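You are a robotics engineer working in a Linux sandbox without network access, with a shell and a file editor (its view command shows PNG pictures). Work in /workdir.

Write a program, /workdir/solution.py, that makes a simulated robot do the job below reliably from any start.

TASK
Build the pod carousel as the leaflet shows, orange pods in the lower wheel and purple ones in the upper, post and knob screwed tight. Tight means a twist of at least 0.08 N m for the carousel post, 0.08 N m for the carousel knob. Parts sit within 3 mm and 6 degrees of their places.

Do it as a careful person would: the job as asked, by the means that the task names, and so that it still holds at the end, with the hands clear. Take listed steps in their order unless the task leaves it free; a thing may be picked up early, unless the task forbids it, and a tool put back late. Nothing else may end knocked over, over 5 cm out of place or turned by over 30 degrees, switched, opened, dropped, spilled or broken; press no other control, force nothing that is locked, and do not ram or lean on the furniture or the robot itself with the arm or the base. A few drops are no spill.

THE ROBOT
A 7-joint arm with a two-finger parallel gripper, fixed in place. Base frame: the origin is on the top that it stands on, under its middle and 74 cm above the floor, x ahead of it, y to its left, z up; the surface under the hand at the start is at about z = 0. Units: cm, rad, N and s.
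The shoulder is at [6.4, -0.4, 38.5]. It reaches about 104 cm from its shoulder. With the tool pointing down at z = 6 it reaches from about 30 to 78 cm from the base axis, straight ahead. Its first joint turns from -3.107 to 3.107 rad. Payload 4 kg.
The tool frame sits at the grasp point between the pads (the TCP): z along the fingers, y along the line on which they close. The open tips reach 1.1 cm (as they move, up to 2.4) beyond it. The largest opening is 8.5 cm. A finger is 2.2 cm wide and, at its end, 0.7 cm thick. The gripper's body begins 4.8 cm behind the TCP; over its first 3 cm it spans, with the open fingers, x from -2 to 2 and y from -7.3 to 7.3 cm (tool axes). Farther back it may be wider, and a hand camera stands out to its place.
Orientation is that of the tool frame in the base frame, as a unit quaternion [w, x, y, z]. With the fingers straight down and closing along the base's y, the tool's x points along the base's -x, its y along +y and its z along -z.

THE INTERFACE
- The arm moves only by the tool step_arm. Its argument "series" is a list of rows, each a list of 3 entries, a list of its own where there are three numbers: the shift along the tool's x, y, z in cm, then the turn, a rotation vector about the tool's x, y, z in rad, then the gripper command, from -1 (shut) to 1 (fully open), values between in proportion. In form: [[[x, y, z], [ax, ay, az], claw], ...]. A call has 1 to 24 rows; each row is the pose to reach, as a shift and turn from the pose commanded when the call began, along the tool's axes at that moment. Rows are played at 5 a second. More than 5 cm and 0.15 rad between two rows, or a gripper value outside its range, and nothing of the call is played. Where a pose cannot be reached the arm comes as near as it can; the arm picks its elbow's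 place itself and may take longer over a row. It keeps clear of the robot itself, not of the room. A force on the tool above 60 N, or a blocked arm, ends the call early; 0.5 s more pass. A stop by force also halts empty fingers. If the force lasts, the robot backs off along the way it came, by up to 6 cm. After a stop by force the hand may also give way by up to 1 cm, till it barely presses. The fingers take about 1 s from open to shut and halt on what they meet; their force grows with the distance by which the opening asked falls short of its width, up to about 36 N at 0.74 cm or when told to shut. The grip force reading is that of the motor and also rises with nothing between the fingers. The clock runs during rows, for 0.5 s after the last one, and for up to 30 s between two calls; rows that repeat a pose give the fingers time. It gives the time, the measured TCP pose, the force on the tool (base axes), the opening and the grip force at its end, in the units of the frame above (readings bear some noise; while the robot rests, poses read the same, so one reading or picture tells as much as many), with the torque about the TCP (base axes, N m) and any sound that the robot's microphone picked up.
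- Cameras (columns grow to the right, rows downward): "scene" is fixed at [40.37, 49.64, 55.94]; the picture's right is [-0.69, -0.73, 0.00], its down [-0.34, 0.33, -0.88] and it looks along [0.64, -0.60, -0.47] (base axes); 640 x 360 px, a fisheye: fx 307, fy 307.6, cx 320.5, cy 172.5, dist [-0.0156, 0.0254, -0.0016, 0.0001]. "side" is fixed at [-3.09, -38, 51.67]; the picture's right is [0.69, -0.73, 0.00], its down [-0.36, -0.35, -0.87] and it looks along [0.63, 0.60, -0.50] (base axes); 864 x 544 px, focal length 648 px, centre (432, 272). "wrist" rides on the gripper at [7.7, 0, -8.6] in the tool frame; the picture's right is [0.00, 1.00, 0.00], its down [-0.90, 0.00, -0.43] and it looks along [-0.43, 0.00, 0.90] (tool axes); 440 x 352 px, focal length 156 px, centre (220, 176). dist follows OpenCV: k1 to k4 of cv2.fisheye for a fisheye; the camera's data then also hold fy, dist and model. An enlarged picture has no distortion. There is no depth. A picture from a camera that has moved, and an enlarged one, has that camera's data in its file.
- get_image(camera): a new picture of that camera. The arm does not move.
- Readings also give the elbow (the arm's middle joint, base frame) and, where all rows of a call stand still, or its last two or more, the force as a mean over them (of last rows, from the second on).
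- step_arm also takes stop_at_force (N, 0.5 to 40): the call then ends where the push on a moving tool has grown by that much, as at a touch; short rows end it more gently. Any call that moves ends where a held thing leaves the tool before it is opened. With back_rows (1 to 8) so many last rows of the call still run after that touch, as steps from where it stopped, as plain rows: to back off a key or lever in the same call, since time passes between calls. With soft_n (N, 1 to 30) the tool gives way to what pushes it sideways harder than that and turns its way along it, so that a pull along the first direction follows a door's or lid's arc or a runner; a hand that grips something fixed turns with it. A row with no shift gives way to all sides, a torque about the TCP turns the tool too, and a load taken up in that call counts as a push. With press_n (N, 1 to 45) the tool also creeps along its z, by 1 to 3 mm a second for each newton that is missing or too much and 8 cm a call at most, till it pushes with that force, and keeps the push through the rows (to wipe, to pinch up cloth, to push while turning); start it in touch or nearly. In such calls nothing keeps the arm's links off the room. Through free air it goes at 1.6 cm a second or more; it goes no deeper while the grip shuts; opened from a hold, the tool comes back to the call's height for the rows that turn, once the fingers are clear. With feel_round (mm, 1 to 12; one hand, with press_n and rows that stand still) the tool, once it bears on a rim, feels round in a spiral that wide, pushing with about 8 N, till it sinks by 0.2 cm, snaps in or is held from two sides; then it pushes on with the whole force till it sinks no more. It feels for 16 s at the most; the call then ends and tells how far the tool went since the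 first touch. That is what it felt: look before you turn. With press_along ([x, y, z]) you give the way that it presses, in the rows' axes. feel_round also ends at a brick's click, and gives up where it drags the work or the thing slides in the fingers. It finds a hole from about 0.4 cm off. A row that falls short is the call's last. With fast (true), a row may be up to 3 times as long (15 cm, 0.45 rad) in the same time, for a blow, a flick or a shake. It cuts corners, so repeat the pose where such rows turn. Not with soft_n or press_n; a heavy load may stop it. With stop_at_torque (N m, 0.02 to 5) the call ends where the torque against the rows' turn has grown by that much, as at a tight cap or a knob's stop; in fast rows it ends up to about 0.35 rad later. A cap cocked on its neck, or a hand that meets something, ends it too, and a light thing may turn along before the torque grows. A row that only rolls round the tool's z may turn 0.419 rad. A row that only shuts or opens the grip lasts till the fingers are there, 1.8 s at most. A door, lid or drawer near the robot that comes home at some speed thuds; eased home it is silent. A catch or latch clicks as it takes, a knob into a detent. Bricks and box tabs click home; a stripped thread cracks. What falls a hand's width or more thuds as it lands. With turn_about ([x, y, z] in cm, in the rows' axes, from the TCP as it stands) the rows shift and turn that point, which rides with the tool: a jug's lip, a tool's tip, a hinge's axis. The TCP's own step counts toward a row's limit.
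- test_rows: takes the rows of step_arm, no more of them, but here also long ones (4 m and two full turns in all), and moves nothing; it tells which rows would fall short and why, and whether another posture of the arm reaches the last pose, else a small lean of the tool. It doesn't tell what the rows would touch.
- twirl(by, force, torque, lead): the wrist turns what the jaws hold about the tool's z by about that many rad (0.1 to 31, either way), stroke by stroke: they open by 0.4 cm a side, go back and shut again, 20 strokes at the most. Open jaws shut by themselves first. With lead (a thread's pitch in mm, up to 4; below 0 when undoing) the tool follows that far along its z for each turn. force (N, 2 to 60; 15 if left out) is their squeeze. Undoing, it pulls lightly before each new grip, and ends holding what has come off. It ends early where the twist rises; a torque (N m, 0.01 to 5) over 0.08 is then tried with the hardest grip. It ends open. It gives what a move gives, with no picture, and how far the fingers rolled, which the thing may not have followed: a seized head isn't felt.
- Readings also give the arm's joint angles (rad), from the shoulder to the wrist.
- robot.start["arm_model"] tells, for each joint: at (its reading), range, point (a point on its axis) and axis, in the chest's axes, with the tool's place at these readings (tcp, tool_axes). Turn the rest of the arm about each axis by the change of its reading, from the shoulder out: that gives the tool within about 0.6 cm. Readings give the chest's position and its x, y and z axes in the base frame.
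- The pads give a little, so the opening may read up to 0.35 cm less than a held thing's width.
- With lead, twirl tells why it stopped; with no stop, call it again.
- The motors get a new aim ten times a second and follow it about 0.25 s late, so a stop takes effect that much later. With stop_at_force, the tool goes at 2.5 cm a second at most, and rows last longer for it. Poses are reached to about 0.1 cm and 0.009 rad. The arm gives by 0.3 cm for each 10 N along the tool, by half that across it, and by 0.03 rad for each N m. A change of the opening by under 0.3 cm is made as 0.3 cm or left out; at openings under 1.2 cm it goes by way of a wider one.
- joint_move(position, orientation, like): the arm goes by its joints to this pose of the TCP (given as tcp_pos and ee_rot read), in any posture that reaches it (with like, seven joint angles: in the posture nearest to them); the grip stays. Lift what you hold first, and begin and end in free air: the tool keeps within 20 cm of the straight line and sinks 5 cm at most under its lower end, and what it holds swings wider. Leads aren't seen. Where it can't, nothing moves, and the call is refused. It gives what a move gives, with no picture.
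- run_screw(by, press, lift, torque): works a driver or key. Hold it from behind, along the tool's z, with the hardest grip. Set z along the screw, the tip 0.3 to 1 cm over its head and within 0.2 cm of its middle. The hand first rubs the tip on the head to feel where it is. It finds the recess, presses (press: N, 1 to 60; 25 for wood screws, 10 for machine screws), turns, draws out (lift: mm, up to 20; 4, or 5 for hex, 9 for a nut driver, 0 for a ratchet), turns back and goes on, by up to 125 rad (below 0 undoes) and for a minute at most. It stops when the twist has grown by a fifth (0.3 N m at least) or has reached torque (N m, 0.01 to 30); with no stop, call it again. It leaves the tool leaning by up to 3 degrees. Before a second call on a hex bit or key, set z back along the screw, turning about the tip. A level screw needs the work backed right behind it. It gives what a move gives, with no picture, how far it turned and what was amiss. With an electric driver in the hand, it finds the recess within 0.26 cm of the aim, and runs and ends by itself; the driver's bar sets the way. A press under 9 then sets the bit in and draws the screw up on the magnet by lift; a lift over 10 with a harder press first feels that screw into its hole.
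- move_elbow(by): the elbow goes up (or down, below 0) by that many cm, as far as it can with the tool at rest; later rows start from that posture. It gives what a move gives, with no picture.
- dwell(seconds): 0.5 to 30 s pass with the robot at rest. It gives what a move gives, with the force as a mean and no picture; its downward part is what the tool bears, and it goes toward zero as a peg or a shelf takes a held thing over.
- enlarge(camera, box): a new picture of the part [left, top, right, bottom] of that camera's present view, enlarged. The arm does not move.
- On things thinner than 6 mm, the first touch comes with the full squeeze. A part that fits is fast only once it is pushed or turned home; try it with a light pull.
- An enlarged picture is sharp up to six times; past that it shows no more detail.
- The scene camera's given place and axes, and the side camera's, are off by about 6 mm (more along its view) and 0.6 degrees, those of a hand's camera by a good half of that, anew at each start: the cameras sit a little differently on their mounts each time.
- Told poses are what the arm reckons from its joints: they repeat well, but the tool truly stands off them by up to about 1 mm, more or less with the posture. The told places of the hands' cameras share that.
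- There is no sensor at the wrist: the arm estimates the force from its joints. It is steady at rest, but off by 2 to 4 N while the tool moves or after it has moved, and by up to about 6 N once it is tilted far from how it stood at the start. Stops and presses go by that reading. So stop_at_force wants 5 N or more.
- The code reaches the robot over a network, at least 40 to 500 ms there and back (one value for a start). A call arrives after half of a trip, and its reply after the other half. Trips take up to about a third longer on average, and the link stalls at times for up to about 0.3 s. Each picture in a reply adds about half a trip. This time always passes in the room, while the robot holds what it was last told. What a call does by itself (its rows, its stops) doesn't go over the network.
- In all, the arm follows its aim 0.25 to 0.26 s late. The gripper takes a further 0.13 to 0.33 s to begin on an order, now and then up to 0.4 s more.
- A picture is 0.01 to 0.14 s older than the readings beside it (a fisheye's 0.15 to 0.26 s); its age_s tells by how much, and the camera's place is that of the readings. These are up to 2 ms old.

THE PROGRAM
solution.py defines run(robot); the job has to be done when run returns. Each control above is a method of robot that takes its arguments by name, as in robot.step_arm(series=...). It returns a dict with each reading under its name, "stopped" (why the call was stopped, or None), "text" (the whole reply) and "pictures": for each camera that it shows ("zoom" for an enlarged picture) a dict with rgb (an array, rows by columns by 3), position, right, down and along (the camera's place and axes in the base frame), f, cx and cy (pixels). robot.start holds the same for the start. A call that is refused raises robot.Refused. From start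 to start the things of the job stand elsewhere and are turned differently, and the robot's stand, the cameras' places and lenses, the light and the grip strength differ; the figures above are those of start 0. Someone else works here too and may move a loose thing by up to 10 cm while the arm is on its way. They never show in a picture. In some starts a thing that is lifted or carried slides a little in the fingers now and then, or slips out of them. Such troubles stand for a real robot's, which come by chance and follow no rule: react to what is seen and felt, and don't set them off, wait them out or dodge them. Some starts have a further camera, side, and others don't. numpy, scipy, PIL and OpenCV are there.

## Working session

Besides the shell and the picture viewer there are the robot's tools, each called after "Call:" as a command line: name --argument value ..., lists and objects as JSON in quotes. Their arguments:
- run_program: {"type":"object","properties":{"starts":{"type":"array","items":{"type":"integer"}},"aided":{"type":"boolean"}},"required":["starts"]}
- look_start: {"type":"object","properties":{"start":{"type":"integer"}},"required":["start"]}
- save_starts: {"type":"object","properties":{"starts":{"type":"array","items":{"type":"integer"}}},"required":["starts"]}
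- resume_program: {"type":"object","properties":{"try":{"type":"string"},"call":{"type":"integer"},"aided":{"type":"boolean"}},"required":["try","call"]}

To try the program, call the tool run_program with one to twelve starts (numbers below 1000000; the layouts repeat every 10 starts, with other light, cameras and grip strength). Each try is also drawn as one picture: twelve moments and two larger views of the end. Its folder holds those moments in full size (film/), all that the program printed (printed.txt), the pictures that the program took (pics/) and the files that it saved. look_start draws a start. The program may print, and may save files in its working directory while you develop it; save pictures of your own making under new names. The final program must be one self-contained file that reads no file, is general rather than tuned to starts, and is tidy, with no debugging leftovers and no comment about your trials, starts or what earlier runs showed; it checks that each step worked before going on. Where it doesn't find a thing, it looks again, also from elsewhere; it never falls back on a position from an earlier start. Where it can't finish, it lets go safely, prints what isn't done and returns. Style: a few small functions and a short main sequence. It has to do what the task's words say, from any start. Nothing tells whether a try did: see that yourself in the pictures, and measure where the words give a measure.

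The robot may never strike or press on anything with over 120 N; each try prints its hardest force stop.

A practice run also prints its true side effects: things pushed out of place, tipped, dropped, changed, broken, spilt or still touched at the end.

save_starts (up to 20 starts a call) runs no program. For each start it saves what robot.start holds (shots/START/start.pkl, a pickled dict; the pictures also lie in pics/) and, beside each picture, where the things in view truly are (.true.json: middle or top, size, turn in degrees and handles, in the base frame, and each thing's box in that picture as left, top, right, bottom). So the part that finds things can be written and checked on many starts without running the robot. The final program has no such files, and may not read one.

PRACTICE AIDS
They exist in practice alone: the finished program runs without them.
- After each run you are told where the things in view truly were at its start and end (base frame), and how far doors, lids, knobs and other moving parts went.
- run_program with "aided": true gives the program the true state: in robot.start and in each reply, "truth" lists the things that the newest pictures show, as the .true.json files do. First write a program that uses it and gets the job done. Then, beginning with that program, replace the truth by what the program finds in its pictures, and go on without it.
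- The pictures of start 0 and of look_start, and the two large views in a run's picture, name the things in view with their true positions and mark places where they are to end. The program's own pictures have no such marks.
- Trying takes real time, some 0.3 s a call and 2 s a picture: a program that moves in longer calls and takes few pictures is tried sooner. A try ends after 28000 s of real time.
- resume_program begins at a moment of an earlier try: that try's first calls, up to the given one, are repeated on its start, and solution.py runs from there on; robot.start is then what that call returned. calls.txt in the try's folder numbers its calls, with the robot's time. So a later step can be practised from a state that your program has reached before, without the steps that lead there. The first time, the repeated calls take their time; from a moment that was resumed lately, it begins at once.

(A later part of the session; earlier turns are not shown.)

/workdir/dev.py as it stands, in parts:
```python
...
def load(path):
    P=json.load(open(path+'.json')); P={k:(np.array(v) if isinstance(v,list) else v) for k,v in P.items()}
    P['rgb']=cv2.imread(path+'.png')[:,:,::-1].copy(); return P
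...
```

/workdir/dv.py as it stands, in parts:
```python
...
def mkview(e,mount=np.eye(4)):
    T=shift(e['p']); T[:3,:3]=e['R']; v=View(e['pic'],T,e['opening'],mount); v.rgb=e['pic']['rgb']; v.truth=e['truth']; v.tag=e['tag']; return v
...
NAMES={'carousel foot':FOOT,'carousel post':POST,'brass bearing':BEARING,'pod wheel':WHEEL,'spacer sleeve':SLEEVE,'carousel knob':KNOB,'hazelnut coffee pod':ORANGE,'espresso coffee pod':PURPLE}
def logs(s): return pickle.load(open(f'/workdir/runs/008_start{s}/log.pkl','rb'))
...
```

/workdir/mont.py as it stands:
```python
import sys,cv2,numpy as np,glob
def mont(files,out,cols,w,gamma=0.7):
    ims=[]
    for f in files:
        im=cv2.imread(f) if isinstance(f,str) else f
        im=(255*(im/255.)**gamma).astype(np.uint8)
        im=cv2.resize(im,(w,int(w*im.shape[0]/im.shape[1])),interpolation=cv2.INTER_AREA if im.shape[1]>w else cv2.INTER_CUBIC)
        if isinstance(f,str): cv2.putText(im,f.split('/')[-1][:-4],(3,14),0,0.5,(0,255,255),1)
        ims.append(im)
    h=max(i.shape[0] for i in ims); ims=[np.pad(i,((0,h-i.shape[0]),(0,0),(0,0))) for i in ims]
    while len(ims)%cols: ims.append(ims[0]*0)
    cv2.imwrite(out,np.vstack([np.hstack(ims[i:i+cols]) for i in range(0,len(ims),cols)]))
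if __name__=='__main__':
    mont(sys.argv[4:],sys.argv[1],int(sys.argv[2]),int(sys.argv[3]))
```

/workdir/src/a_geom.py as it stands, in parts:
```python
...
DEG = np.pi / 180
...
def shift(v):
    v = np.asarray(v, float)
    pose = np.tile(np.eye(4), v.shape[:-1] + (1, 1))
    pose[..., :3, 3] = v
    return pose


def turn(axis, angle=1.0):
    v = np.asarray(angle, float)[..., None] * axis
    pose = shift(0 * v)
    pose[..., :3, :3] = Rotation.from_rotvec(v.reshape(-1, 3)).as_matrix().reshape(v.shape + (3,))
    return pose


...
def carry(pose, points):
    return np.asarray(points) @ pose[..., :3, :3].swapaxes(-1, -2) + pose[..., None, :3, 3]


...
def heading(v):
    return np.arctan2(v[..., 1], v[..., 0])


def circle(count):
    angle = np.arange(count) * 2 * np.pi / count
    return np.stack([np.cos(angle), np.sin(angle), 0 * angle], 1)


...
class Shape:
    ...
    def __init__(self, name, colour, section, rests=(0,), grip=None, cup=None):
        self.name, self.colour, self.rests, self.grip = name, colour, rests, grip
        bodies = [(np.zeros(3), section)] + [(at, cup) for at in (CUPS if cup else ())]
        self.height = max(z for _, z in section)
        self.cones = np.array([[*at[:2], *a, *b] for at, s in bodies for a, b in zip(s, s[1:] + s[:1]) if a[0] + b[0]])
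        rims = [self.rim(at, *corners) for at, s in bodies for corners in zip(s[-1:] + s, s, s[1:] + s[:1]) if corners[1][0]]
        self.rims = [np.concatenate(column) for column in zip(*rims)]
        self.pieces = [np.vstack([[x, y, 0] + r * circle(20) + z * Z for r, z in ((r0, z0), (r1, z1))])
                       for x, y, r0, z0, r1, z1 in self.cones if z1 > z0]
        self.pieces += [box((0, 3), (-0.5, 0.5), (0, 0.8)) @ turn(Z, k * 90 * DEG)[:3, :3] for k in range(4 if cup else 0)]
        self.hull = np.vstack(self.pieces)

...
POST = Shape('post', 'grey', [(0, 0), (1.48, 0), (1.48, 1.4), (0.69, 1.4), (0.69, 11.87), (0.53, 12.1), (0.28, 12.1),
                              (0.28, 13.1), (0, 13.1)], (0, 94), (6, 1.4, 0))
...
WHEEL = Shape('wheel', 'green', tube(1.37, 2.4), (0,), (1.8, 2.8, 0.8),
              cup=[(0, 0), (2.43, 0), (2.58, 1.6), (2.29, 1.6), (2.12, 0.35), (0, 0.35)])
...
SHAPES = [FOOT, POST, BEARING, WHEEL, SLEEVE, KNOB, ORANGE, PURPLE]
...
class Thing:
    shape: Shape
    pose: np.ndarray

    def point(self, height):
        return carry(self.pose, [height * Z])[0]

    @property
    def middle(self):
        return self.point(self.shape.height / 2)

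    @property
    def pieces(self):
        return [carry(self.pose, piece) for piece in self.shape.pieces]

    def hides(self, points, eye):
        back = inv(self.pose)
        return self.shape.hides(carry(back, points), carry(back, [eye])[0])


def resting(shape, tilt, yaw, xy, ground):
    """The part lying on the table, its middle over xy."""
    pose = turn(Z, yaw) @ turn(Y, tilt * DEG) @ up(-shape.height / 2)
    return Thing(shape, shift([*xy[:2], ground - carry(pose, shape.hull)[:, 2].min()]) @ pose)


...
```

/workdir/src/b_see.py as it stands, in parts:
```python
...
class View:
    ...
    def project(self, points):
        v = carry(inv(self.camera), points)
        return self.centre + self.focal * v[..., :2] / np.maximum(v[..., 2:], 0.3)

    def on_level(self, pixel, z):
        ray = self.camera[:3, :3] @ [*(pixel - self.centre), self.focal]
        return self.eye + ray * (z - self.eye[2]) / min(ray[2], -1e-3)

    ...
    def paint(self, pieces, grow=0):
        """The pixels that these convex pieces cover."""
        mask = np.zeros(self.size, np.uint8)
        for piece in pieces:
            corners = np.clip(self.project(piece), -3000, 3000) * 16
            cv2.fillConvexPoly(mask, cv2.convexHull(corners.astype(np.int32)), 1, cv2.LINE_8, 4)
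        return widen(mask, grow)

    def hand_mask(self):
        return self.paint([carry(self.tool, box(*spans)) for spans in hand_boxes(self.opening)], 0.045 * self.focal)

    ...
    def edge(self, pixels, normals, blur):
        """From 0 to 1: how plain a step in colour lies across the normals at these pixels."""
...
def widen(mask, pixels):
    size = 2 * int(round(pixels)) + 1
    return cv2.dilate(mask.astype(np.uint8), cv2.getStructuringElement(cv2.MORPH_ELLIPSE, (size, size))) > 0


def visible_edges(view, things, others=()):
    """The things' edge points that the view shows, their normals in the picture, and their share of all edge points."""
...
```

View /workdir/tmp/m.png

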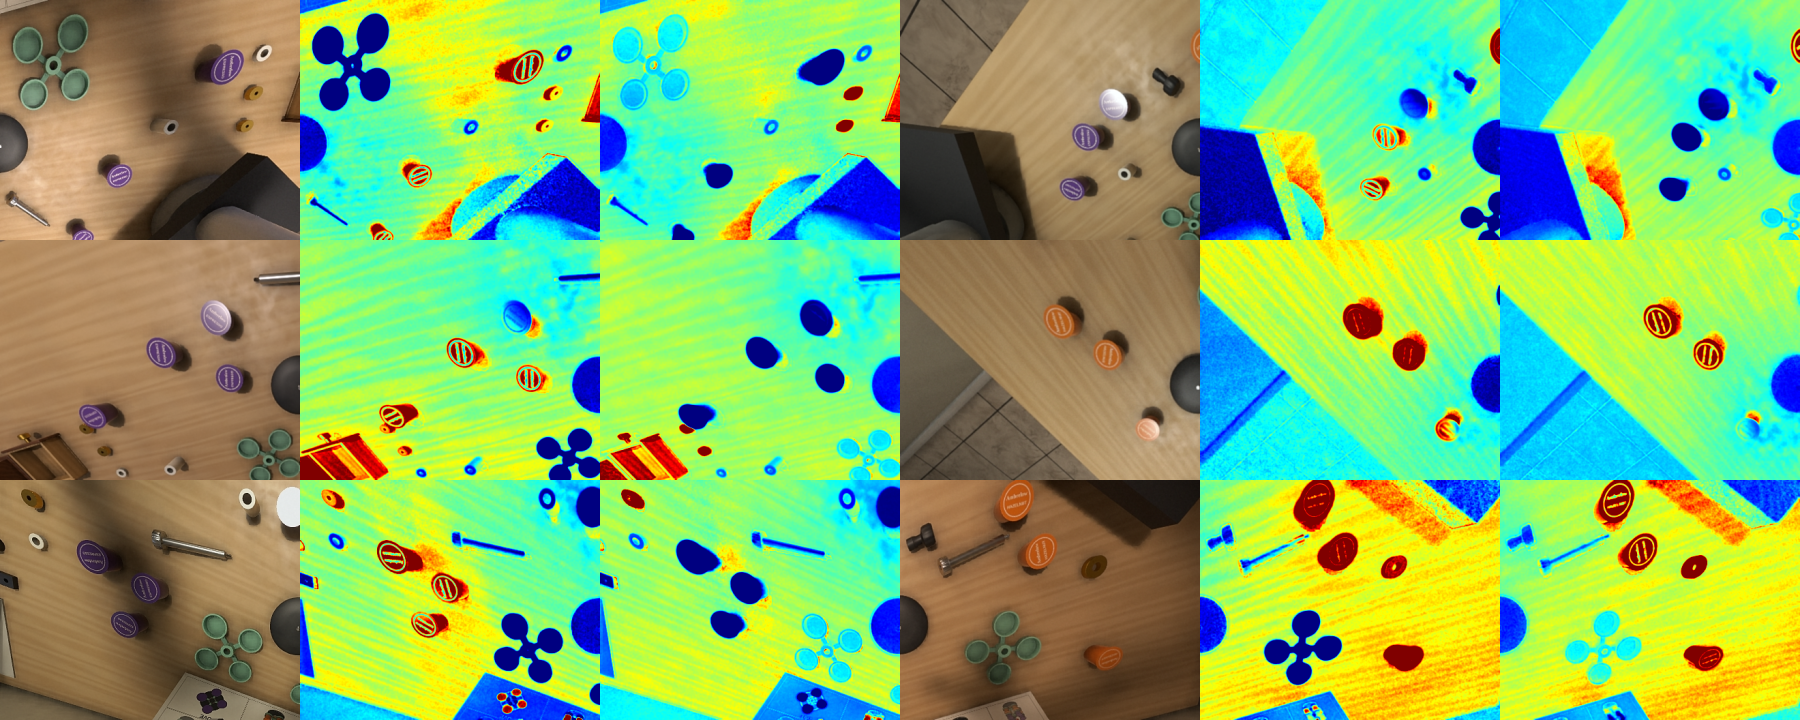

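```bash
cd /workdir && cat > src/c_find.py <<'E'


# ---------------------------------------------------------------- finding things

def tints(view, wood):
    """How far each pixel is from the table's colour toward grey, green, purple and orange; about 0 on the table."""
    smooth = cv2.GaussianBlur(view.image, (0, 0), 0.7)
    red, yellow = smooth[..., 1] - wood[0], smooth[..., 2] - wood[1]
    return {'grey': -red / 0.26 - yellow / 0.48, 'green': -red / 0.4 + np.minimum(yellow + 0.2, 0) / 0.3,
            'purple': (red - yellow) / 0.6 + np.minimum(yellow + 0.25, 0) / 0.6 - 0.2, 'warm': red / 0.4 + yellow / 1.0}


def colour_of(view, mask, wood):
    """The name of the main colour under the mask."""
    light, red, yellow = np.median(view.image[mask], 0) - [np.median(view.image[widen(mask, 8) & ~mask, 0]), *wood]
    if red < -0.25 and yellow > red:
        return 'green'
    if yellow < -0.33 and red > -0.08:
        return 'purple'
    if red + yellow > 0.25:
        return 'orange' if red > 0.42 * yellow else 'brass'
    return 'black' if light < -0.45 and red < -0.07 else 'grey'


def blobs(mask, least):
    count, labels, stats, _ = cv2.connectedComponentsWithStats(mask.astype(np.uint8))
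    return [labels == k for k in range(1, count) if stats[k, cv2.CC_STAT_AREA] >= least]


def guesses(view, blob, shape, tilt):
    """Ways in which the part, at this tilt, could lie so as to make the blob; the likeliest first."""
    pixels = np.argwhere(blob)[:, ::-1]
    centre, main = pixels.mean(0), np.linalg.eigh(np.cov(pixels.T))[1][:, 1]
    yaw = heading(view.on_level(centre + main, 1) - view.on_level(centre, 1))
    turns = range(0, 90, 10) if shape is WHEEL else range(0, 360, 180 if shape is POST else 30) if tilt % 180 else [0]
    shares = (0.3, 0.4, 0.5, 0.6, 0.9) if shape.colour == 'grey' else (0.6,)
    found = []
    for extra, share in product(turns, shares):
        thing = resting(shape, tilt, yaw + extra * DEG, (0, 0))
        anchor = thing.point(share * shape.height)
        thing.pose = shift(view.on_level(centre, anchor[2]) - anchor) @ thing.pose
        mask = view.paint(thing.pieces)
        if not shape.cover < len(pixels) / (mask.sum() + 1) < 1.4:
            continue
        if widen(mask, 0.5 * view.focal / norm(thing.middle - view.eye))[blob].mean() > 0.85:
            points, normals, share_seen = visible_edges(view, [thing])
            if share_seen > 0.7:
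                found.append((view.edge(view.project(points)[None], normals, 2.0).mean(), extra, thing))
    found.sort(key=lambda guess: -guess[0])
    return [thing for _, _, thing in found[:1] + [guess for guess in found if guess[1] != found[0][1]][:1]]


def settle(view, thing, slack, others=()):
    """Fits a thing that lies on the table: along it, across it and in its turn."""
    lying = abs(thing.pose[2, 2]) < 0.7
    axes = turn(Z, heading(thing.pose[:3, 2]))
    long = 2.5 if lying and thing.shape is POST else 1
    spin = slack / (0.6 * thing.shape.height) if lying else slack / 4 if thing.shape is WHEEL else 0
    thing.match = fit(view, [thing], [slack * long, slack, 0, 0, 0, spin], others, axes)
    thing.range = norm(thing.middle - view.eye)
    return thing.match


def identify(view, blob, colours, wood):
    """The part that explains a blob, if any."""
    found = [thing for shape in SHAPES if shape.colour in colours for tilt in shape.rests
             for thing in guesses(view, blob, shape, tilt)]
    found = [thing for thing in found if settle(view, thing, 0.4) > 0.25 and settle(view, thing, 0.1) > 0.4]
    good = []
    for thing in found:
        mask = view.paint(thing.pieces)
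        colour = colour_of(view, mask, wood)
        if widen(mask, 3)[blob].mean() > 0.8 and (colour == thing.shape.colour or (thing.shape is POST and colour == 'black')):
            good.append(thing)
    return max(good, key=lambda thing: thing.match, default=None)


def detect(view, wood, hidden, known):
    """The parts in the view that are not among the known ones, outside the hidden pixels."""
    tint = tints(view, wood)
    bare = (np.abs(tint['grey'] + 0.2) < 0.75) & (tint['purple'] < 0.3)
    dark = view.image[..., 0] < np.median(view.image[..., 0]) - 0.5
    plain = (tint['green'] < 0.6) & (tint['purple'] < 0.4)
    seeds = [(tint['green'] > 0.6, ['green']), (tint['purple'] > 0.4, ['purple']), (tint['warm'] > 0.6, ['orange', 'brass']),
             (plain & dark & (tint['grey'] > 0.5), ['black']), (plain & (tint['grey'] > 0.7), ['black', 'grey']),
             (plain & (tint['grey'] > 0.35), ['grey'])]
    scale = view.focal / view.eye[2]
    masks = [view.paint(thing.pieces, 0.4 * scale) for thing in known]
    found = []
    for seed, colours in seeds:
        seed = cv2.morphologyEx((seed & ~hidden).astype(np.uint8), cv2.MORPH_CLOSE, np.ones((3, 3)))
        for blob in blobs(seed, max(15, 1.2 * scale ** 2)):
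            around = widen(blob, 1.2 * scale) & ~widen(blob, 0.4 * scale) & ~hidden
            if bare[around].sum() <= 0.45 * around.sum() or any(mask[blob].mean() > 0.85 for mask in masks):
                continue
            thing = identify(view, binary_fill_holes(blob), colours, wood)
            if thing:
                found.append(thing)
                masks.append(view.paint(thing.pieces, 0.4 * scale))
    return found
E
python3 - <<'E'
s=open('/workdir/src/a_geom.py').read()
s=s.replace("""    pose: np.ndarray

""","""    pose: np.ndarray
    match: float = 0.0
    range: float = 99.0

""")
s=s.replace("def resting(shape, tilt, yaw, xy, ground):","def resting(shape, tilt, yaw, xy):").replace("ground - carry(pose","-carry(pose")
s=s.replace("        self.height = max","        self.cover = 0.15 if colour == 'grey' else 0.45\n        self.height = max")
open('/workdir/src/a_geom.py','w').write(s)
E
cat > tmp/t6.py <<'E'
exec(open('dv.py').read())
M=pickle.load(open('tmp/mounts.pkl','rb'))
for s in map(int,sys.argv[1:]):
    V=[mkview(e,M[s][0]) for e in logs(s)]; t0=time.time()
    wood=np.median([np.median(v.image.reshape(-1,3),0) for v in V[1:11]],0)[1:]
    T={(t['name'],tuple(t['centre'])):[] for v in V[1:11] for t in v.truth if t['name'] in NAMES}
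    for k,v in enumerate(V):
        if v.tag not in ('L','R','first') and 'wide' not in v.tag: continue
        for th in detect(v,wood,v.hand_mask(),[]):
            m=[key for key in T if NAMES[key[0]] is th.shape and norm(th.middle-key[1])<1.0]
            if m: T[m[0]].append((k,round(th.match,2),round(norm(th.middle-m[0][1]),1)))
            else: print('  FALSE',s,k,th.shape.name,th.middle,th.pose[2,2].round(1),round(th.match,2))
    print(s,round(time.time()-t0))
    for key,o in T.items():
        sv=[x for x in o if 1<=x[0]<=10]
        if len(sv)<2 or min(x[1] for x in o)<.5 or max(x[2] for x in o)>.4: print('   ',NAMES[key[0]].name,key[1][:2],' '.join('%d:%.2f/%.1f'%x for x in o))
E
export OMP_NUM_THREADS=1; python3 tmp/t6.py 21 22 24 > tmp/a.txt 2>&1 & python3 tmp/t6.py 25 26 27 29; wait; cat tmp/a.txt
```

```text
  FALSE 25 0 orange pod [-43.885   0.602   2.2  ] 1.0 0.64
  FALSE 25 0 sleeve [ 28.037 -83.495   1.3  ] -0.0 0.53
  FALSE 25 0 sleeve [ -6.128 -52.025   1.3  ] 0.0 0.49
  FALSE 25 0 sleeve [-14.364 -34.293   1.3  ] 0.0 0.6
  FALSE 25 0 sleeve [-39.087 -21.669   1.3  ] -0.0 0.57
  FALSE 25 0 post [-38.064 -23.119   6.55 ] 1.0 0.45
  FALSE 25 0 sleeve [-26.282 -19.836   1.3  ] -0.0 0.51
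  FALSE 25 0 sleeve [ 49.467 -33.349   1.3  ] -0.0 0.6
  FALSE 25 0 sleeve [-5.82  -8.742  1.3  ] 0.0 0.48
  FALSE 25 0 sleeve [-9.416 -3.431  1.3  ] 0.0 0.55
  FALSE 25 0 sleeve [-83.564  39.517   1.3  ] 0.0 0.56
  FALSE 25 0 sleeve [ -2.914 -32.061   1.3  ] 0.0 0.56
  FALSE 25 0 sleeve [ 10.212 -26.065   2.2  ] 1.0 0.53
  FALSE 25 4 sleeve [-5.474 -8.784  1.3  ] -0.0 0.42
  FALSE 25 6 sleeve [-15.307 -35.327   1.3  ] -0.0 0.47
  FALSE 25 9 sleeve [-27.622 -18.532   1.3  ] -0.0 0.46
  FALSE 25 9 post [-53.299 -34.611   1.117] -0.1 0.45
  FALSE 25 16 post [-38.21  -13.857   1.117] -0.1 0.45
  FALSE 25 16 sleeve [-5.826 -9.467  1.3  ] -0.0 0.44
  FALSE 25 16 sleeve [48.711 -4.492  1.3  ] -0.0 0.41
  FALSE 25 16 knob [-134.549   94.4      1.512] 0.2 0.89
  FALSE 25 16 sleeve [-28.023 -18.659   1.3  ] -0.0 0.44
  FALSE 25 16 post [-70.572  31.479   1.117] -0.1 0.57
  FALSE 25 16 sleeve [-60.378  31.606   1.3  ] -0.0 0.66
  FALSE 25 18 post [  2.311 -89.994   1.117] -0.1 0.47
25 41
    foot (16.2, -51.4) 0:0.95/0.2
    bearing (38.3, -78.0) 20:0.63/0.1 24:0.58/0.3
    wheel (11.3, -67.2) 0:0.53/0.3 1:0.45/0.1 3:0.53/0.1 6:0.52/0.1 8:0.46/0.1 24:0.47/0.2
    orange pod (25.2, -40.9) 0:0.68/0.3 2:0.58/0.2 4:0.42/0.6 10:0.59/0.3
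    orange pod (42.0, -57.8) 3:0.64/0.4 5:0.67/0.1 10:0.68/0.4 24:0.42/0.2
    wheel (-3.5, -49.3) 0:0.58/0.2 1:0.50/0.1 4:0.53/0.1 6:0.46/0.1 9:0.44/0.1 22:0.46/0.3
    purple pod (12.1, -23.7) 
    purple pod (-22.2, -43.4) 22:0.47/0.6
    purple pod (-11.2, -30.3) 
    purple pod (7.0, -34.7) 
    post (-6.6, -22.1) 0:0.83/0.1 9:0.51/0.1 16:0.58/0.1 22:0.74/0.3
    knob (28.3, -83.2) 3:0.49/0.3 8:0.57/0.1 18:0.68/0.1
  FALSE 26 0 sleeve [ 22.193 -27.411   2.2  ] 1.0 0.59
  FALSE 26 0 sleeve [30.049 -6.59   2.2  ] 1.0 0.67
  FALSE 26 0 sleeve [-26.837 -56.942   1.3  ] 0.0 0.66
  FALSE 26 0 post [ 13.935 -38.58    1.117] -0.1 0.51
  FALSE 26 2 sleeve [ 2.807 24.239  1.3  ] -0.0 0.5
  FALSE 26 2 sleeve [ 3.832 47.924  1.3  ] -0.0 0.63
  FALSE 26 4 post [10.1   -4.573  1.117] -0.1 0.48
  FALSE 26 4 sleeve [41.694 28.271  1.3  ] 0.0 0.56
  FALSE 26 4 post [34.801  0.498  1.117] -0.1 0.44
  FALSE 26 4 sleeve [31.102 10.22   1.3  ] -0.0 0.41
  FALSE 26 7 sleeve [44.577 13.586  1.3  ] -0.0 0.48
  FALSE 26 9 purple pod [ 33.846 -13.53    2.2  ] -1.0 0.41
  FALSE 26 9 sleeve [ 18.563 -27.647   1.3  ] -0.0 0.47
  FALSE 26 16 post [31.737 -2.457  1.117] -0.1 0.55
  FALSE 26 16 post [ 32.284 -50.303   1.117] -0.1 0.58
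  FALSE 26 16 sleeve [ 7.384 -6.547  1.3  ] -0.0 0.46
  FALSE 26 16 post [31.737 -2.458  1.117] -0.1 0.55
  FALSE 26 16 sleeve [ 18.734 -27.674   1.3  ] -0.0 0.56
  FALSE 26 16 post [ 13.942 -37.916   1.117] -0.1 0.56
  FALSE 26 22 post [ 31.366 -49.121   1.117] -0.1 0.4
  FALSE 26 24 sleeve [63.507 18.701  1.3  ] -0.0 0.4
26 52
    foot (52.3, 11.2) 0:0.86/0.3
    bearing (89.4, 12.0) 3:0.44/0.2 8:0.62/0.1 20:0.77/0.1 24:0.71/0.1
    wheel (67.2, 11.3) 0:0.66/0.2 1:0.50/0.1 3:0.52/0.1 8:0.50/0.1 10:0.47/0.1 18:0.56/0.2 24:0.54/0.1
    orange pod (48.6, 45.6) 5:0.53/0.1 10:0.42/0.4 18:0.64/0.1
    orange pod (86.5, 30.8) 3:0.54/0.1 8:0.48/0.3 20:0.59/0.2
    orange pod (56.9, 25.9) 0:0.88/0.6 2:0.48/0.6 3:0.49/0.1 5:0.52/0.6 8:0.57/0.0 10:0.53/0.3 18:0.61/0.3 24:0.64/0.1
    orange pod (63.0, 47.8) 0:0.83/0.8 5:0.47/0.1 10:0.56/0.3
    wheel (50.9, -5.0) 0:0.66/0.2 1:0.52/0.1 4:0.55/0.1 6:0.53/0.1 9:0.48/0.2
    purple pod (34.1, 17.7) 18:0.61/0.1
    purple pod (27.4, -17.1) 16:0.67/0.1
    purple pod (34.8, -11.8) 4:0.40/0.5 16:0.54/0.6
    post (31.9, -1.0) 0:0.55/1.0 4:0.62/0.1 9:0.53/0.3 22:0.41/0.0
  FALSE 27 0 purple pod [27.707 -4.019  2.091] 0.1 0.62
  FALSE 27 0 purple pod [15.403  7.155  2.091] 0.1 0.81
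  FALSE 27 0 sleeve [46.52  22.823  1.3  ] -0.0 0.7
  FALSE 27 0 post [ 32.179 -50.752   1.117] -0.1 0.57
  FALSE 27 0 sleeve [ 21.91  -38.727   1.3  ] -0.0 0.86
  FALSE 27 0 sleeve [39.226  3.236  1.3  ] 0.0 0.57
  FALSE 27 4 sleeve [31.443  9.176  1.3  ] -0.0 0.49
  FALSE 27 4 sleeve [43.72  21.589  1.3  ] -0.0 0.58
  FALSE 27 4 post [4.741 5.203 1.117] -0.1 0.56
  FALSE 27 5 sleeve [39.287 19.795  1.3  ] -0.0 0.42
  FALSE 27 6 sleeve [ 76.494 -12.063   1.3  ] -0.0 0.49
  FALSE 27 8 post [92.972  1.023  1.117] -0.1 0.55
  FALSE 27 8 sleeve [ 78.368 -14.898   1.3  ] -0.0 0.6
  FALSE 27 9 sleeve [ 18.592 -27.84    1.3  ] -0.0 0.53
  FALSE 27 10 sleeve [42.007 44.335  1.3  ] 0.0 0.41
  FALSE 27 16 post [48.294 20.889  1.117] -0.1 0.52
  FALSE 27 18 sleeve [46.562 22.822  1.3  ] -0.0 0.4
  FALSE 27 20 orange pod [85.671 15.052  2.091] 0.1 0.51
  FALSE 27 22 post [ 33.602 -51.973   1.117] -0.1 0.46
  FALSE 27 22 post [ 10.19  -70.632   1.117] -0.1 0.44
  FALSE 27 22 post [ 45.905 -15.997   1.117] -0.1 0.4
  FALSE 27 24 post [47.791 36.544  1.117] -0.1 0.41
  FALSE 27 24 sleeve [ 74.66  -28.103   1.3  ] -0.0 0.43
  FALSE 27 24 post [47.79  36.544  1.117] -0.1 0.41
27 50
    foot (52.5, 10.4) 0:0.95/0.0
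    wheel (67.2, 11.3) 0:0.62/0.1 1:0.50/0.1 3:0.53/0.1 8:0.50/0.1 10:0.47/0.1 18:0.57/0.0 24:0.52/0.2
    orange pod (72.8, 29.1) 0:0.63/0.1 3:0.54/0.2 5:0.40/0.3 8:0.48/0.3 10:0.57/0.3 16:0.72/0.0 24:0.54/0.0
    orange pod (57.7, 27.5) 0:0.62/0.5 2:0.54/0.0 3:0.49/0.0 5:0.56/0.8 8:0.66/0.1 10:0.48/0.3 16:0.63/0.2 18:0.49/0.0 24:0.61/0.0
    orange pod (85.0, 16.4) 3:0.43/0.3 8:0.48/0.3 24:0.68/0.1
    orange pod (61.4, 46.1) 0:0.76/0.1 10:0.51/0.1 16:0.51/0.3
    wheel (50.9, -5.0) 0:0.65/0.0 1:0.52/0.1 4:0.50/0.1 6:0.55/0.1 9:0.49/0.1 22:0.53/0.1
    purple pod (28.9, -4.2) 4:0.41/0.5 7:0.47/0.6 9:0.43/0.3
    purple pod (16.4, 6.9) 4:0.52/0.8 7:0.41/0.8
    purple pod (37.6, 20.2) 0:0.77/0.0 18:0.53/0.1
    purple pod (34.9, -16.0) 0:0.64/0.7 22:0.44/0.6
    post (45.3, 39.4) 0:0.58/0.1 5:0.64/0.2 16:0.63/0.6 18:0.48/0.2
  FALSE 29 0 post [27.802 -5.786  1.117] -0.1 0.43
  FALSE 29 0 sleeve [-0.78 17.51  1.3 ] 0.0 0.85
  FALSE 29 2 knob [26.093 -9.474  2.4  ] -1.0 0.42
  FALSE 29 2 sleeve [49.563 28.556  1.3  ] -0.0 0.47
  FALSE 29 4 post [28.342 -3.11   6.55 ] 1.0 0.53
  FALSE 29 4 sleeve [ 42.806 -23.197   1.3  ] -0.0 0.47
  FALSE 29 6 purple pod [ 52.001 -35.021   2.2  ] -1.0 0.41
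  FALSE 29 6 orange pod [ 33.575 -18.634   2.2  ] -1.0 0.41
  FALSE 29 6 sleeve [27.16 -9.82  1.3 ] -0.0 0.48
  FALSE 29 7 sleeve [27.293 -9.762  1.3  ] -0.0 0.56
  FALSE 29 8 sleeve [ 97.707 -29.333   1.3  ] -0.0 0.5
  FALSE 29 8 post [ 94.378 -33.13    1.117] -0.1 0.45
  FALSE 29 8 post [ 91.132 -38.782   1.117] -0.1 0.41
  FALSE 29 8 sleeve [ 80.936 -34.122   1.3  ] -0.0 0.42
  FALSE 29 9 sleeve [27.283 -9.698  1.3  ] -0.0 0.61
  FALSE 29 9 sleeve [ 51.489 -16.724   1.3  ] -0.0 0.55
  FALSE 29 16 orange pod [15.538  1.178  2.091] 0.1 0.48
  FALSE 29 16 sleeve [26.961 -9.654  1.3  ] -0.0 0.56
  FALSE 29 18 orange pod [15.934  1.553  2.091] 0.1 0.51
  FALSE 29 18 post [ -0.76  -23.088   1.117] -0.1 0.64
  FALSE 29 20 orange pod [114.296 -59.514   2.2  ] -1.0 0.6
  FALSE 29 20 post [25.22  -1.119  1.117] -0.1 0.5
  FALSE 29 20 sleeve [14.052 17.047  1.3  ] -0.0 0.47
  FALSE 29 20 post [101.668 -24.736   1.117] -0.1 0.69
  FALSE 29 24 sleeve [45.475 -4.39   1.3  ] 0.0 0.58
29 49
    foot (42.4, -6.9) 20:0.52/0.7 22:0.84/0.1
    bearing (17.1, 21.8) 0:0.46/0.5 2:0.55/0.4 7:0.55/0.2 24:0.50/0.3
    wheel (37.4, 15.5) 0:0.69/0.1 2:0.48/0.3 5:0.49/0.2 7:0.62/0.2 20:0.59/0.2 22:0.56/0.1 24:0.53/0.2
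    orange pod (34.5, -17.9) 4:0.61/0.2 7:0.44/0.3 16:0.58/0.1 20:0.64/0.1 22:0.53/0.9
    orange pod (17.0, 1.3) 2:0.45/0.5 7:0.53/0.4
    orange pod (29.5, 34.9) 0:0.66/0.7 2:0.62/0.7 5:0.69/0.3 24:0.53/0.5
    orange pod (20.7, 9.3) 2:0.56/0.7 4:0.66/0.7 7:0.66/0.6 16:0.66/0.6 18:0.45/0.3
    wheel (62.2, -8.1) 0:0.64/0.0 1:0.49/0.5 3:0.52/0.3 8:0.47/0.3 10:0.55/0.4 20:0.58/0.3 22:0.60/0.2
    purple pod (51.9, -33.2) 0:0.91/0.8 1:0.41/0.3 8:0.42/0.5 22:0.50/0.2
    purple pod (45.0, -27.4) 0:0.88/0.7
    purple pod (64.8, -36.4) 0:0.82/0.8 1:0.44/0.3 8:0.58/0.1 22:0.47/0.2
    purple pod (79.3, -3.0) 3:0.64/0.5 8:0.46/0.3 10:0.50/0.8
    post (24.6, -0.2) 2:0.71/0.4 7:0.79/0.1 9:0.61/0.2 16:0.56/0.5 18:0.55/0.1
    knob (27.2, -9.9) 2:0.84/0.3
  FALSE 21 0 post [44.555 68.604  1.117] -0.1 0.78
  FALSE 21 0 sleeve [60.632 29.453  2.2  ] 1.0 0.45
  FALSE 21 0 sleeve [31.261 43.458  1.3  ] -0.0 0.61
  FALSE 21 2 sleeve [ 1.927 48.229  1.3  ] -0.0 1.0
  FALSE 21 2 post [63.109 28.376  1.117] -0.1 0.44
  FALSE 21 2 sleeve [ 3.68  46.564  1.3  ] 0.0 0.71
  FALSE 21 4 sleeve [ 22.213 -25.306   1.3  ] 0.0 0.44
  FALSE 21 4 post [10.279 -4.836  1.117] -0.1 0.45
  FALSE 21 6 sleeve [ 69.194 -19.067   1.3  ] -0.0 0.45
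  FALSE 21 9 sleeve [ 21.961 -25.047   1.3  ] -0.0 0.49
  FALSE 21 16 sleeve [61.222 28.505  1.3  ] -0.0 0.42
  FALSE 21 16 sleeve [34.414 26.176  1.3  ] -0.0 0.44
  FALSE 21 18 knob [55.79  14.702  1.512] 0.2 0.43
  FALSE 21 18 sleeve [60.634 29.666  1.3  ] 0.0 0.59
  FALSE 21 18 sleeve [59.449 33.974  1.3  ] -0.0 0.4
  FALSE 21 22 sleeve [ 22.011 -25.195   1.3  ] 0.0 0.43
  FALSE 21 22 post [ 13.924 -38.335   1.117] -0.1 0.49
  FALSE 21 22 sleeve [ 7.777 -6.729  1.3  ] 0.0 0.56
  FALSE 21 24 orange pod [87.262 -7.506  2.091] 0.1 0.41
21 43
    foot (51.3, 12.0) 0:0.89/0.1 16:0.83/0.1
    bearing (78.1, 23.0) 0:0.51/0.1 3:0.48/0.1 8:0.56/0.1 18:0.53/0.1 20:0.78/0.1 24:0.44/0.0
    wheel (67.2, 11.3) 0:0.56/0.0 1:0.46/0.1 3:0.53/0.1 6:0.55/0.1 8:0.48/0.1 10:0.46/0.1 24:0.53/0.2
    orange pod (47.6, 26.4) 0:0.70/0.4 2:0.51/0.9 3:0.50/0.3 5:0.55/0.3 7:0.59/0.0 10:0.65/0.4 16:0.44/0.8 24:0.63/0.1
    orange pod (47.4, 42.7) 0:0.66/0.4 5:0.54/0.2 10:0.49/0.4 18:0.56/0.1
    orange pod (62.1, 42.2) 0:0.47/0.2 3:0.71/0.3 5:0.50/0.3 10:0.63/0.4 18:0.68/0.4
    wheel (50.9, -5.0) 1:0.54/0.1 4:0.58/0.1 6:0.50/0.2 9:0.47/0.1
    purple pod (22.8, 19.1) 22:0.68/0.1
    purple pod (27.1, 3.2) 
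    purple pod (44.5, -23.1) 9:0.54/0.8
    purple pod (26.1, -20.2) 
    post (36.3, 21.4) 0:0.75/0.4 2:0.60/0.4 4:0.63/0.5 5:0.44/0.0 7:0.62/0.0 16:0.55/0.1
  FALSE 22 0 sleeve [44.616 33.993  1.3  ] -0.0 0.61
  FALSE 22 2 orange pod [60.806 35.268  2.091] 0.1 0.54
  FALSE 22 2 sleeve [ 6.828 71.64   1.3  ] 0.0 0.57
  FALSE 22 3 orange pod [51.304 40.911  2.2  ] -1.0 0.46
  FALSE 22 3 knob [43.615 33.252  1.512] 0.2 0.66
  FALSE 22 4 sleeve [ 20.957 -24.374   1.3  ] 0.0 0.42
  FALSE 22 4 sleeve [32.085 22.409  1.3  ] -0.0 0.45
  FALSE 22 4 sleeve [34.703 25.259  1.3  ] -0.0 0.45
  FALSE 22 5 sleeve [35.106 14.375  1.3  ] -0.0 0.55
  FALSE 22 6 sleeve [80.879  0.354  1.3  ] -0.0 0.42
  FALSE 22 9 sleeve [ 22.819 -16.62    1.3  ] -0.0 0.42
  FALSE 22 16 orange pod [ -3.896 -53.39    2.091] 0.1 0.7
  FALSE 22 16 post [ 35.219 -39.116   1.117] -0.1 0.5
  FALSE 22 16 sleeve [ 22.327 -17.82    1.3  ] 0.0 0.51
  FALSE 22 16 post [ 17.274 -27.838   1.117] -0.1 0.57
  FALSE 22 16 sleeve [ 5.008 -8.1    1.3  ] 0.0 0.49
  FALSE 22 16 sleeve [-46.491 -53.77    2.2  ] 1.0 0.64
  FALSE 22 18 sleeve [44.852 34.164  1.3  ] 0.0 0.57
  FALSE 22 24 knob [33.619 58.667  1.512] 0.2 0.41
22 50
    foot (52.8, 22.6) 0:0.77/0.4 24:0.65/0.2
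    bearing (74.1, 46.9) 20:0.70/0.1
    sleeve (37.9, 16.2) 0:0.56/0.5 2:0.57/0.4 4:0.64/0.3 7:0.67/0.4 9:0.74/0.4 16:0.64/0.4 22:0.69/0.1
    wheel (70.7, 21.9) 0:0.50/0.8 1:0.45/0.3 3:0.52/0.5 6:0.47/0.5 8:0.44/0.3 18:0.50/0.7 24:0.50/0.2
    orange pod (59.9, 34.5) 0:0.44/0.5 1:0.51/1.0 3:0.62/0.7 5:0.51/0.7 8:0.75/0.5 10:0.62/0.2 18:0.56/0.2
    orange pod (51.7, 39.5) 0:0.81/0.4 2:0.46/0.6 5:0.54/0.7 8:0.81/0.4 10:0.61/0.1 18:0.60/0.2
    orange pod (86.0, 43.8) 3:0.64/0.6 8:0.51/0.7 20:0.63/0.3
    orange pod (63.2, 50.3) 0:0.50/0.3 3:0.62/0.4 5:0.46/0.7 10:0.68/0.4 24:0.45/0.3
    wheel (53.5, 4.9) 0:0.58/0.2 1:0.49/0.5 4:0.41/0.5 6:0.49/0.2 9:0.45/0.4 22:0.45/0.3
    purple pod (30.7, 22.6) 16:0.69/0.3
    purple pod (52.0, -16.5) 
    purple pod (36.2, 29.0) 
    purple pod (26.7, 11.4) 
    post (34.9, -7.9) 16:0.50/0.5 16:0.45/0.2
    knob (45.0, 34.1) 7:0.66/0.5 10:0.76/0.4
  FALSE 24 0 sleeve [ 81.36  -33.253   1.3  ] 0.0 0.48
  FALSE 24 0 sleeve [  9.577 -27.685   1.3  ] -0.0 0.6
  FALSE 24 0 sleeve [ 42.582 -44.814   1.3  ] 0.0 0.52
  FALSE 24 0 sleeve [ 41.375 -39.959   1.3  ] -0.0 0.56
  FALSE 24 1 post [ 25.536 -15.299   1.117] -0.1 0.58
  FALSE 24 1 sleeve [ 81.096 -33.405   1.3  ] 0.0 0.43
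  FALSE 24 2 post [ 23.819 -12.691   1.117] -0.1 0.52
  FALSE 24 7 sleeve [ 34.551 -12.181   1.3  ] -0.0 0.42
  FALSE 24 8 orange pod [ 86.778 -47.849   2.2  ] 1.0 0.42
  FALSE 24 8 post [ 90.73  -38.975   1.117] -0.1 0.4
  FALSE 24 8 sleeve [ 81.335 -32.431   1.3  ] 0.0 0.44
  FALSE 24 9 sleeve [10.357 -4.252  1.3  ] -0.0 0.43
  FALSE 24 10 sleeve [28.454  6.529  1.3  ] 0.0 0.48
  FALSE 24 16 orange pod [21.837 25.469  2.091] 0.1 0.51
  FALSE 24 18 post [ 6.101 -4.709  1.117] -0.1 0.44
  FALSE 24 20 sleeve [10.912  9.01   1.3  ] -0.0 0.57
  FALSE 24 22 sleeve [ 81.36  -34.454   1.3  ] -0.0 0.41
  FALSE 24 24 sleeve [28.82   5.764  1.3  ] -0.0 0.43
  FALSE 24 24 sleeve [-17.999  24.716   1.3  ] 0.0 0.67
24 44
    foot (39.7, -3.9) 18:0.68/0.1
    bearing (12.6, 30.9) 7:0.45/0.1 16:0.49/0.1 20:0.67/0.1 24:0.53/0.1
    wheel (41.7, 14.1) 2:0.46/0.1 3:0.44/0.1 5:0.50/0.1 7:0.58/0.1 10:0.48/0.1 24:0.54/0.1
    orange pod (21.6, 0.7) 0:0.82/0.8 2:0.61/0.5 4:0.62/0.5 5:0.58/0.4 7:0.48/0.5 9:0.65/0.5 16:0.51/0.2 18:0.51/0.8
    orange pod (15.9, 16.4) 2:0.65/0.5 7:0.53/0.4 16:0.60/0.2 18:0.55/0.4 20:0.57/0.1
    orange pod (22.3, 24.5) 2:0.63/0.4 5:0.59/0.2 7:0.54/0.4 18:0.45/0.5 20:0.60/0.7 24:0.48/0.8
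    wheel (58.0, -2.1) 0:0.60/0.1 1:0.49/0.3 3:0.51/0.3 8:0.47/0.2 10:0.52/0.3 24:0.51/0.2
    purple pod (65.1, -38.3) 0:0.42/0.3 1:0.46/0.5
    purple pod (44.4, -16.6) 18:0.69/0.2
    purple pod (46.2, -28.9) 18:0.77/0.3
    purple pod (36.2, -22.1) 18:0.72/0.2
    post (24.5, -14.0) 4:0.64/0.3 6:0.45/0.3 7:0.51/0.2 18:0.44/0.6
```

```bash
cd /workdir && cat > tmp/t7.py <<'E'
exec(open('dv.py').read())
M=pickle.load(open('tmp/mounts.pkl','rb')); ims=[]
for s in (21,26,27):
    V=[mkview(e,M[s][0]) for e in logs(s)]; n=0
    for v in V[2:11:2]:
        for t in v.truth:
            if 'coffee' in t['name']:
                a=resting(NAMES[t['name']],0,0,t['centre']); b=resting(NAMES[t['name']],0,0,t['centre'])
                if visible_edges(v,[a])[2]<.99 or n>=6: continue
                n+=1; settle(v,b,.4); settle(v,b,.1)
                im=cv2.resize(v.rgb[:,:,::-1],None,fx=5,fy=5,interpolation=cv2.INTER_CUBIC)
                for th,col in ((a,(0,255,0)),(b,(0,0,255))):
                    u=(v.project(visible_edges(v,[th])[0])+.5)*5-.5
                    for x in u: cv2.circle(im,tuple((x*16).astype(int)),14,col,-1,cv2.LINE_AA,4)
                ims.append(cv2.getRectSubPix(im,(300,300),tuple(u.mean(0))))
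mont(ims,'tmp/m.png',6,300)
print([ (t['name'],t['size']) for l in pickle.load(open('tmp/lay.pkl','rb')).values() for t in l if t['name'] not in NAMES and 'leaf' not in t['name']])
E
python3 tmp/t7.py
```

```text
[('thumb nut', [2.4, 2.4, 1.4]), ('nylon bush', [2.4, 2.4, 0.9])]
```

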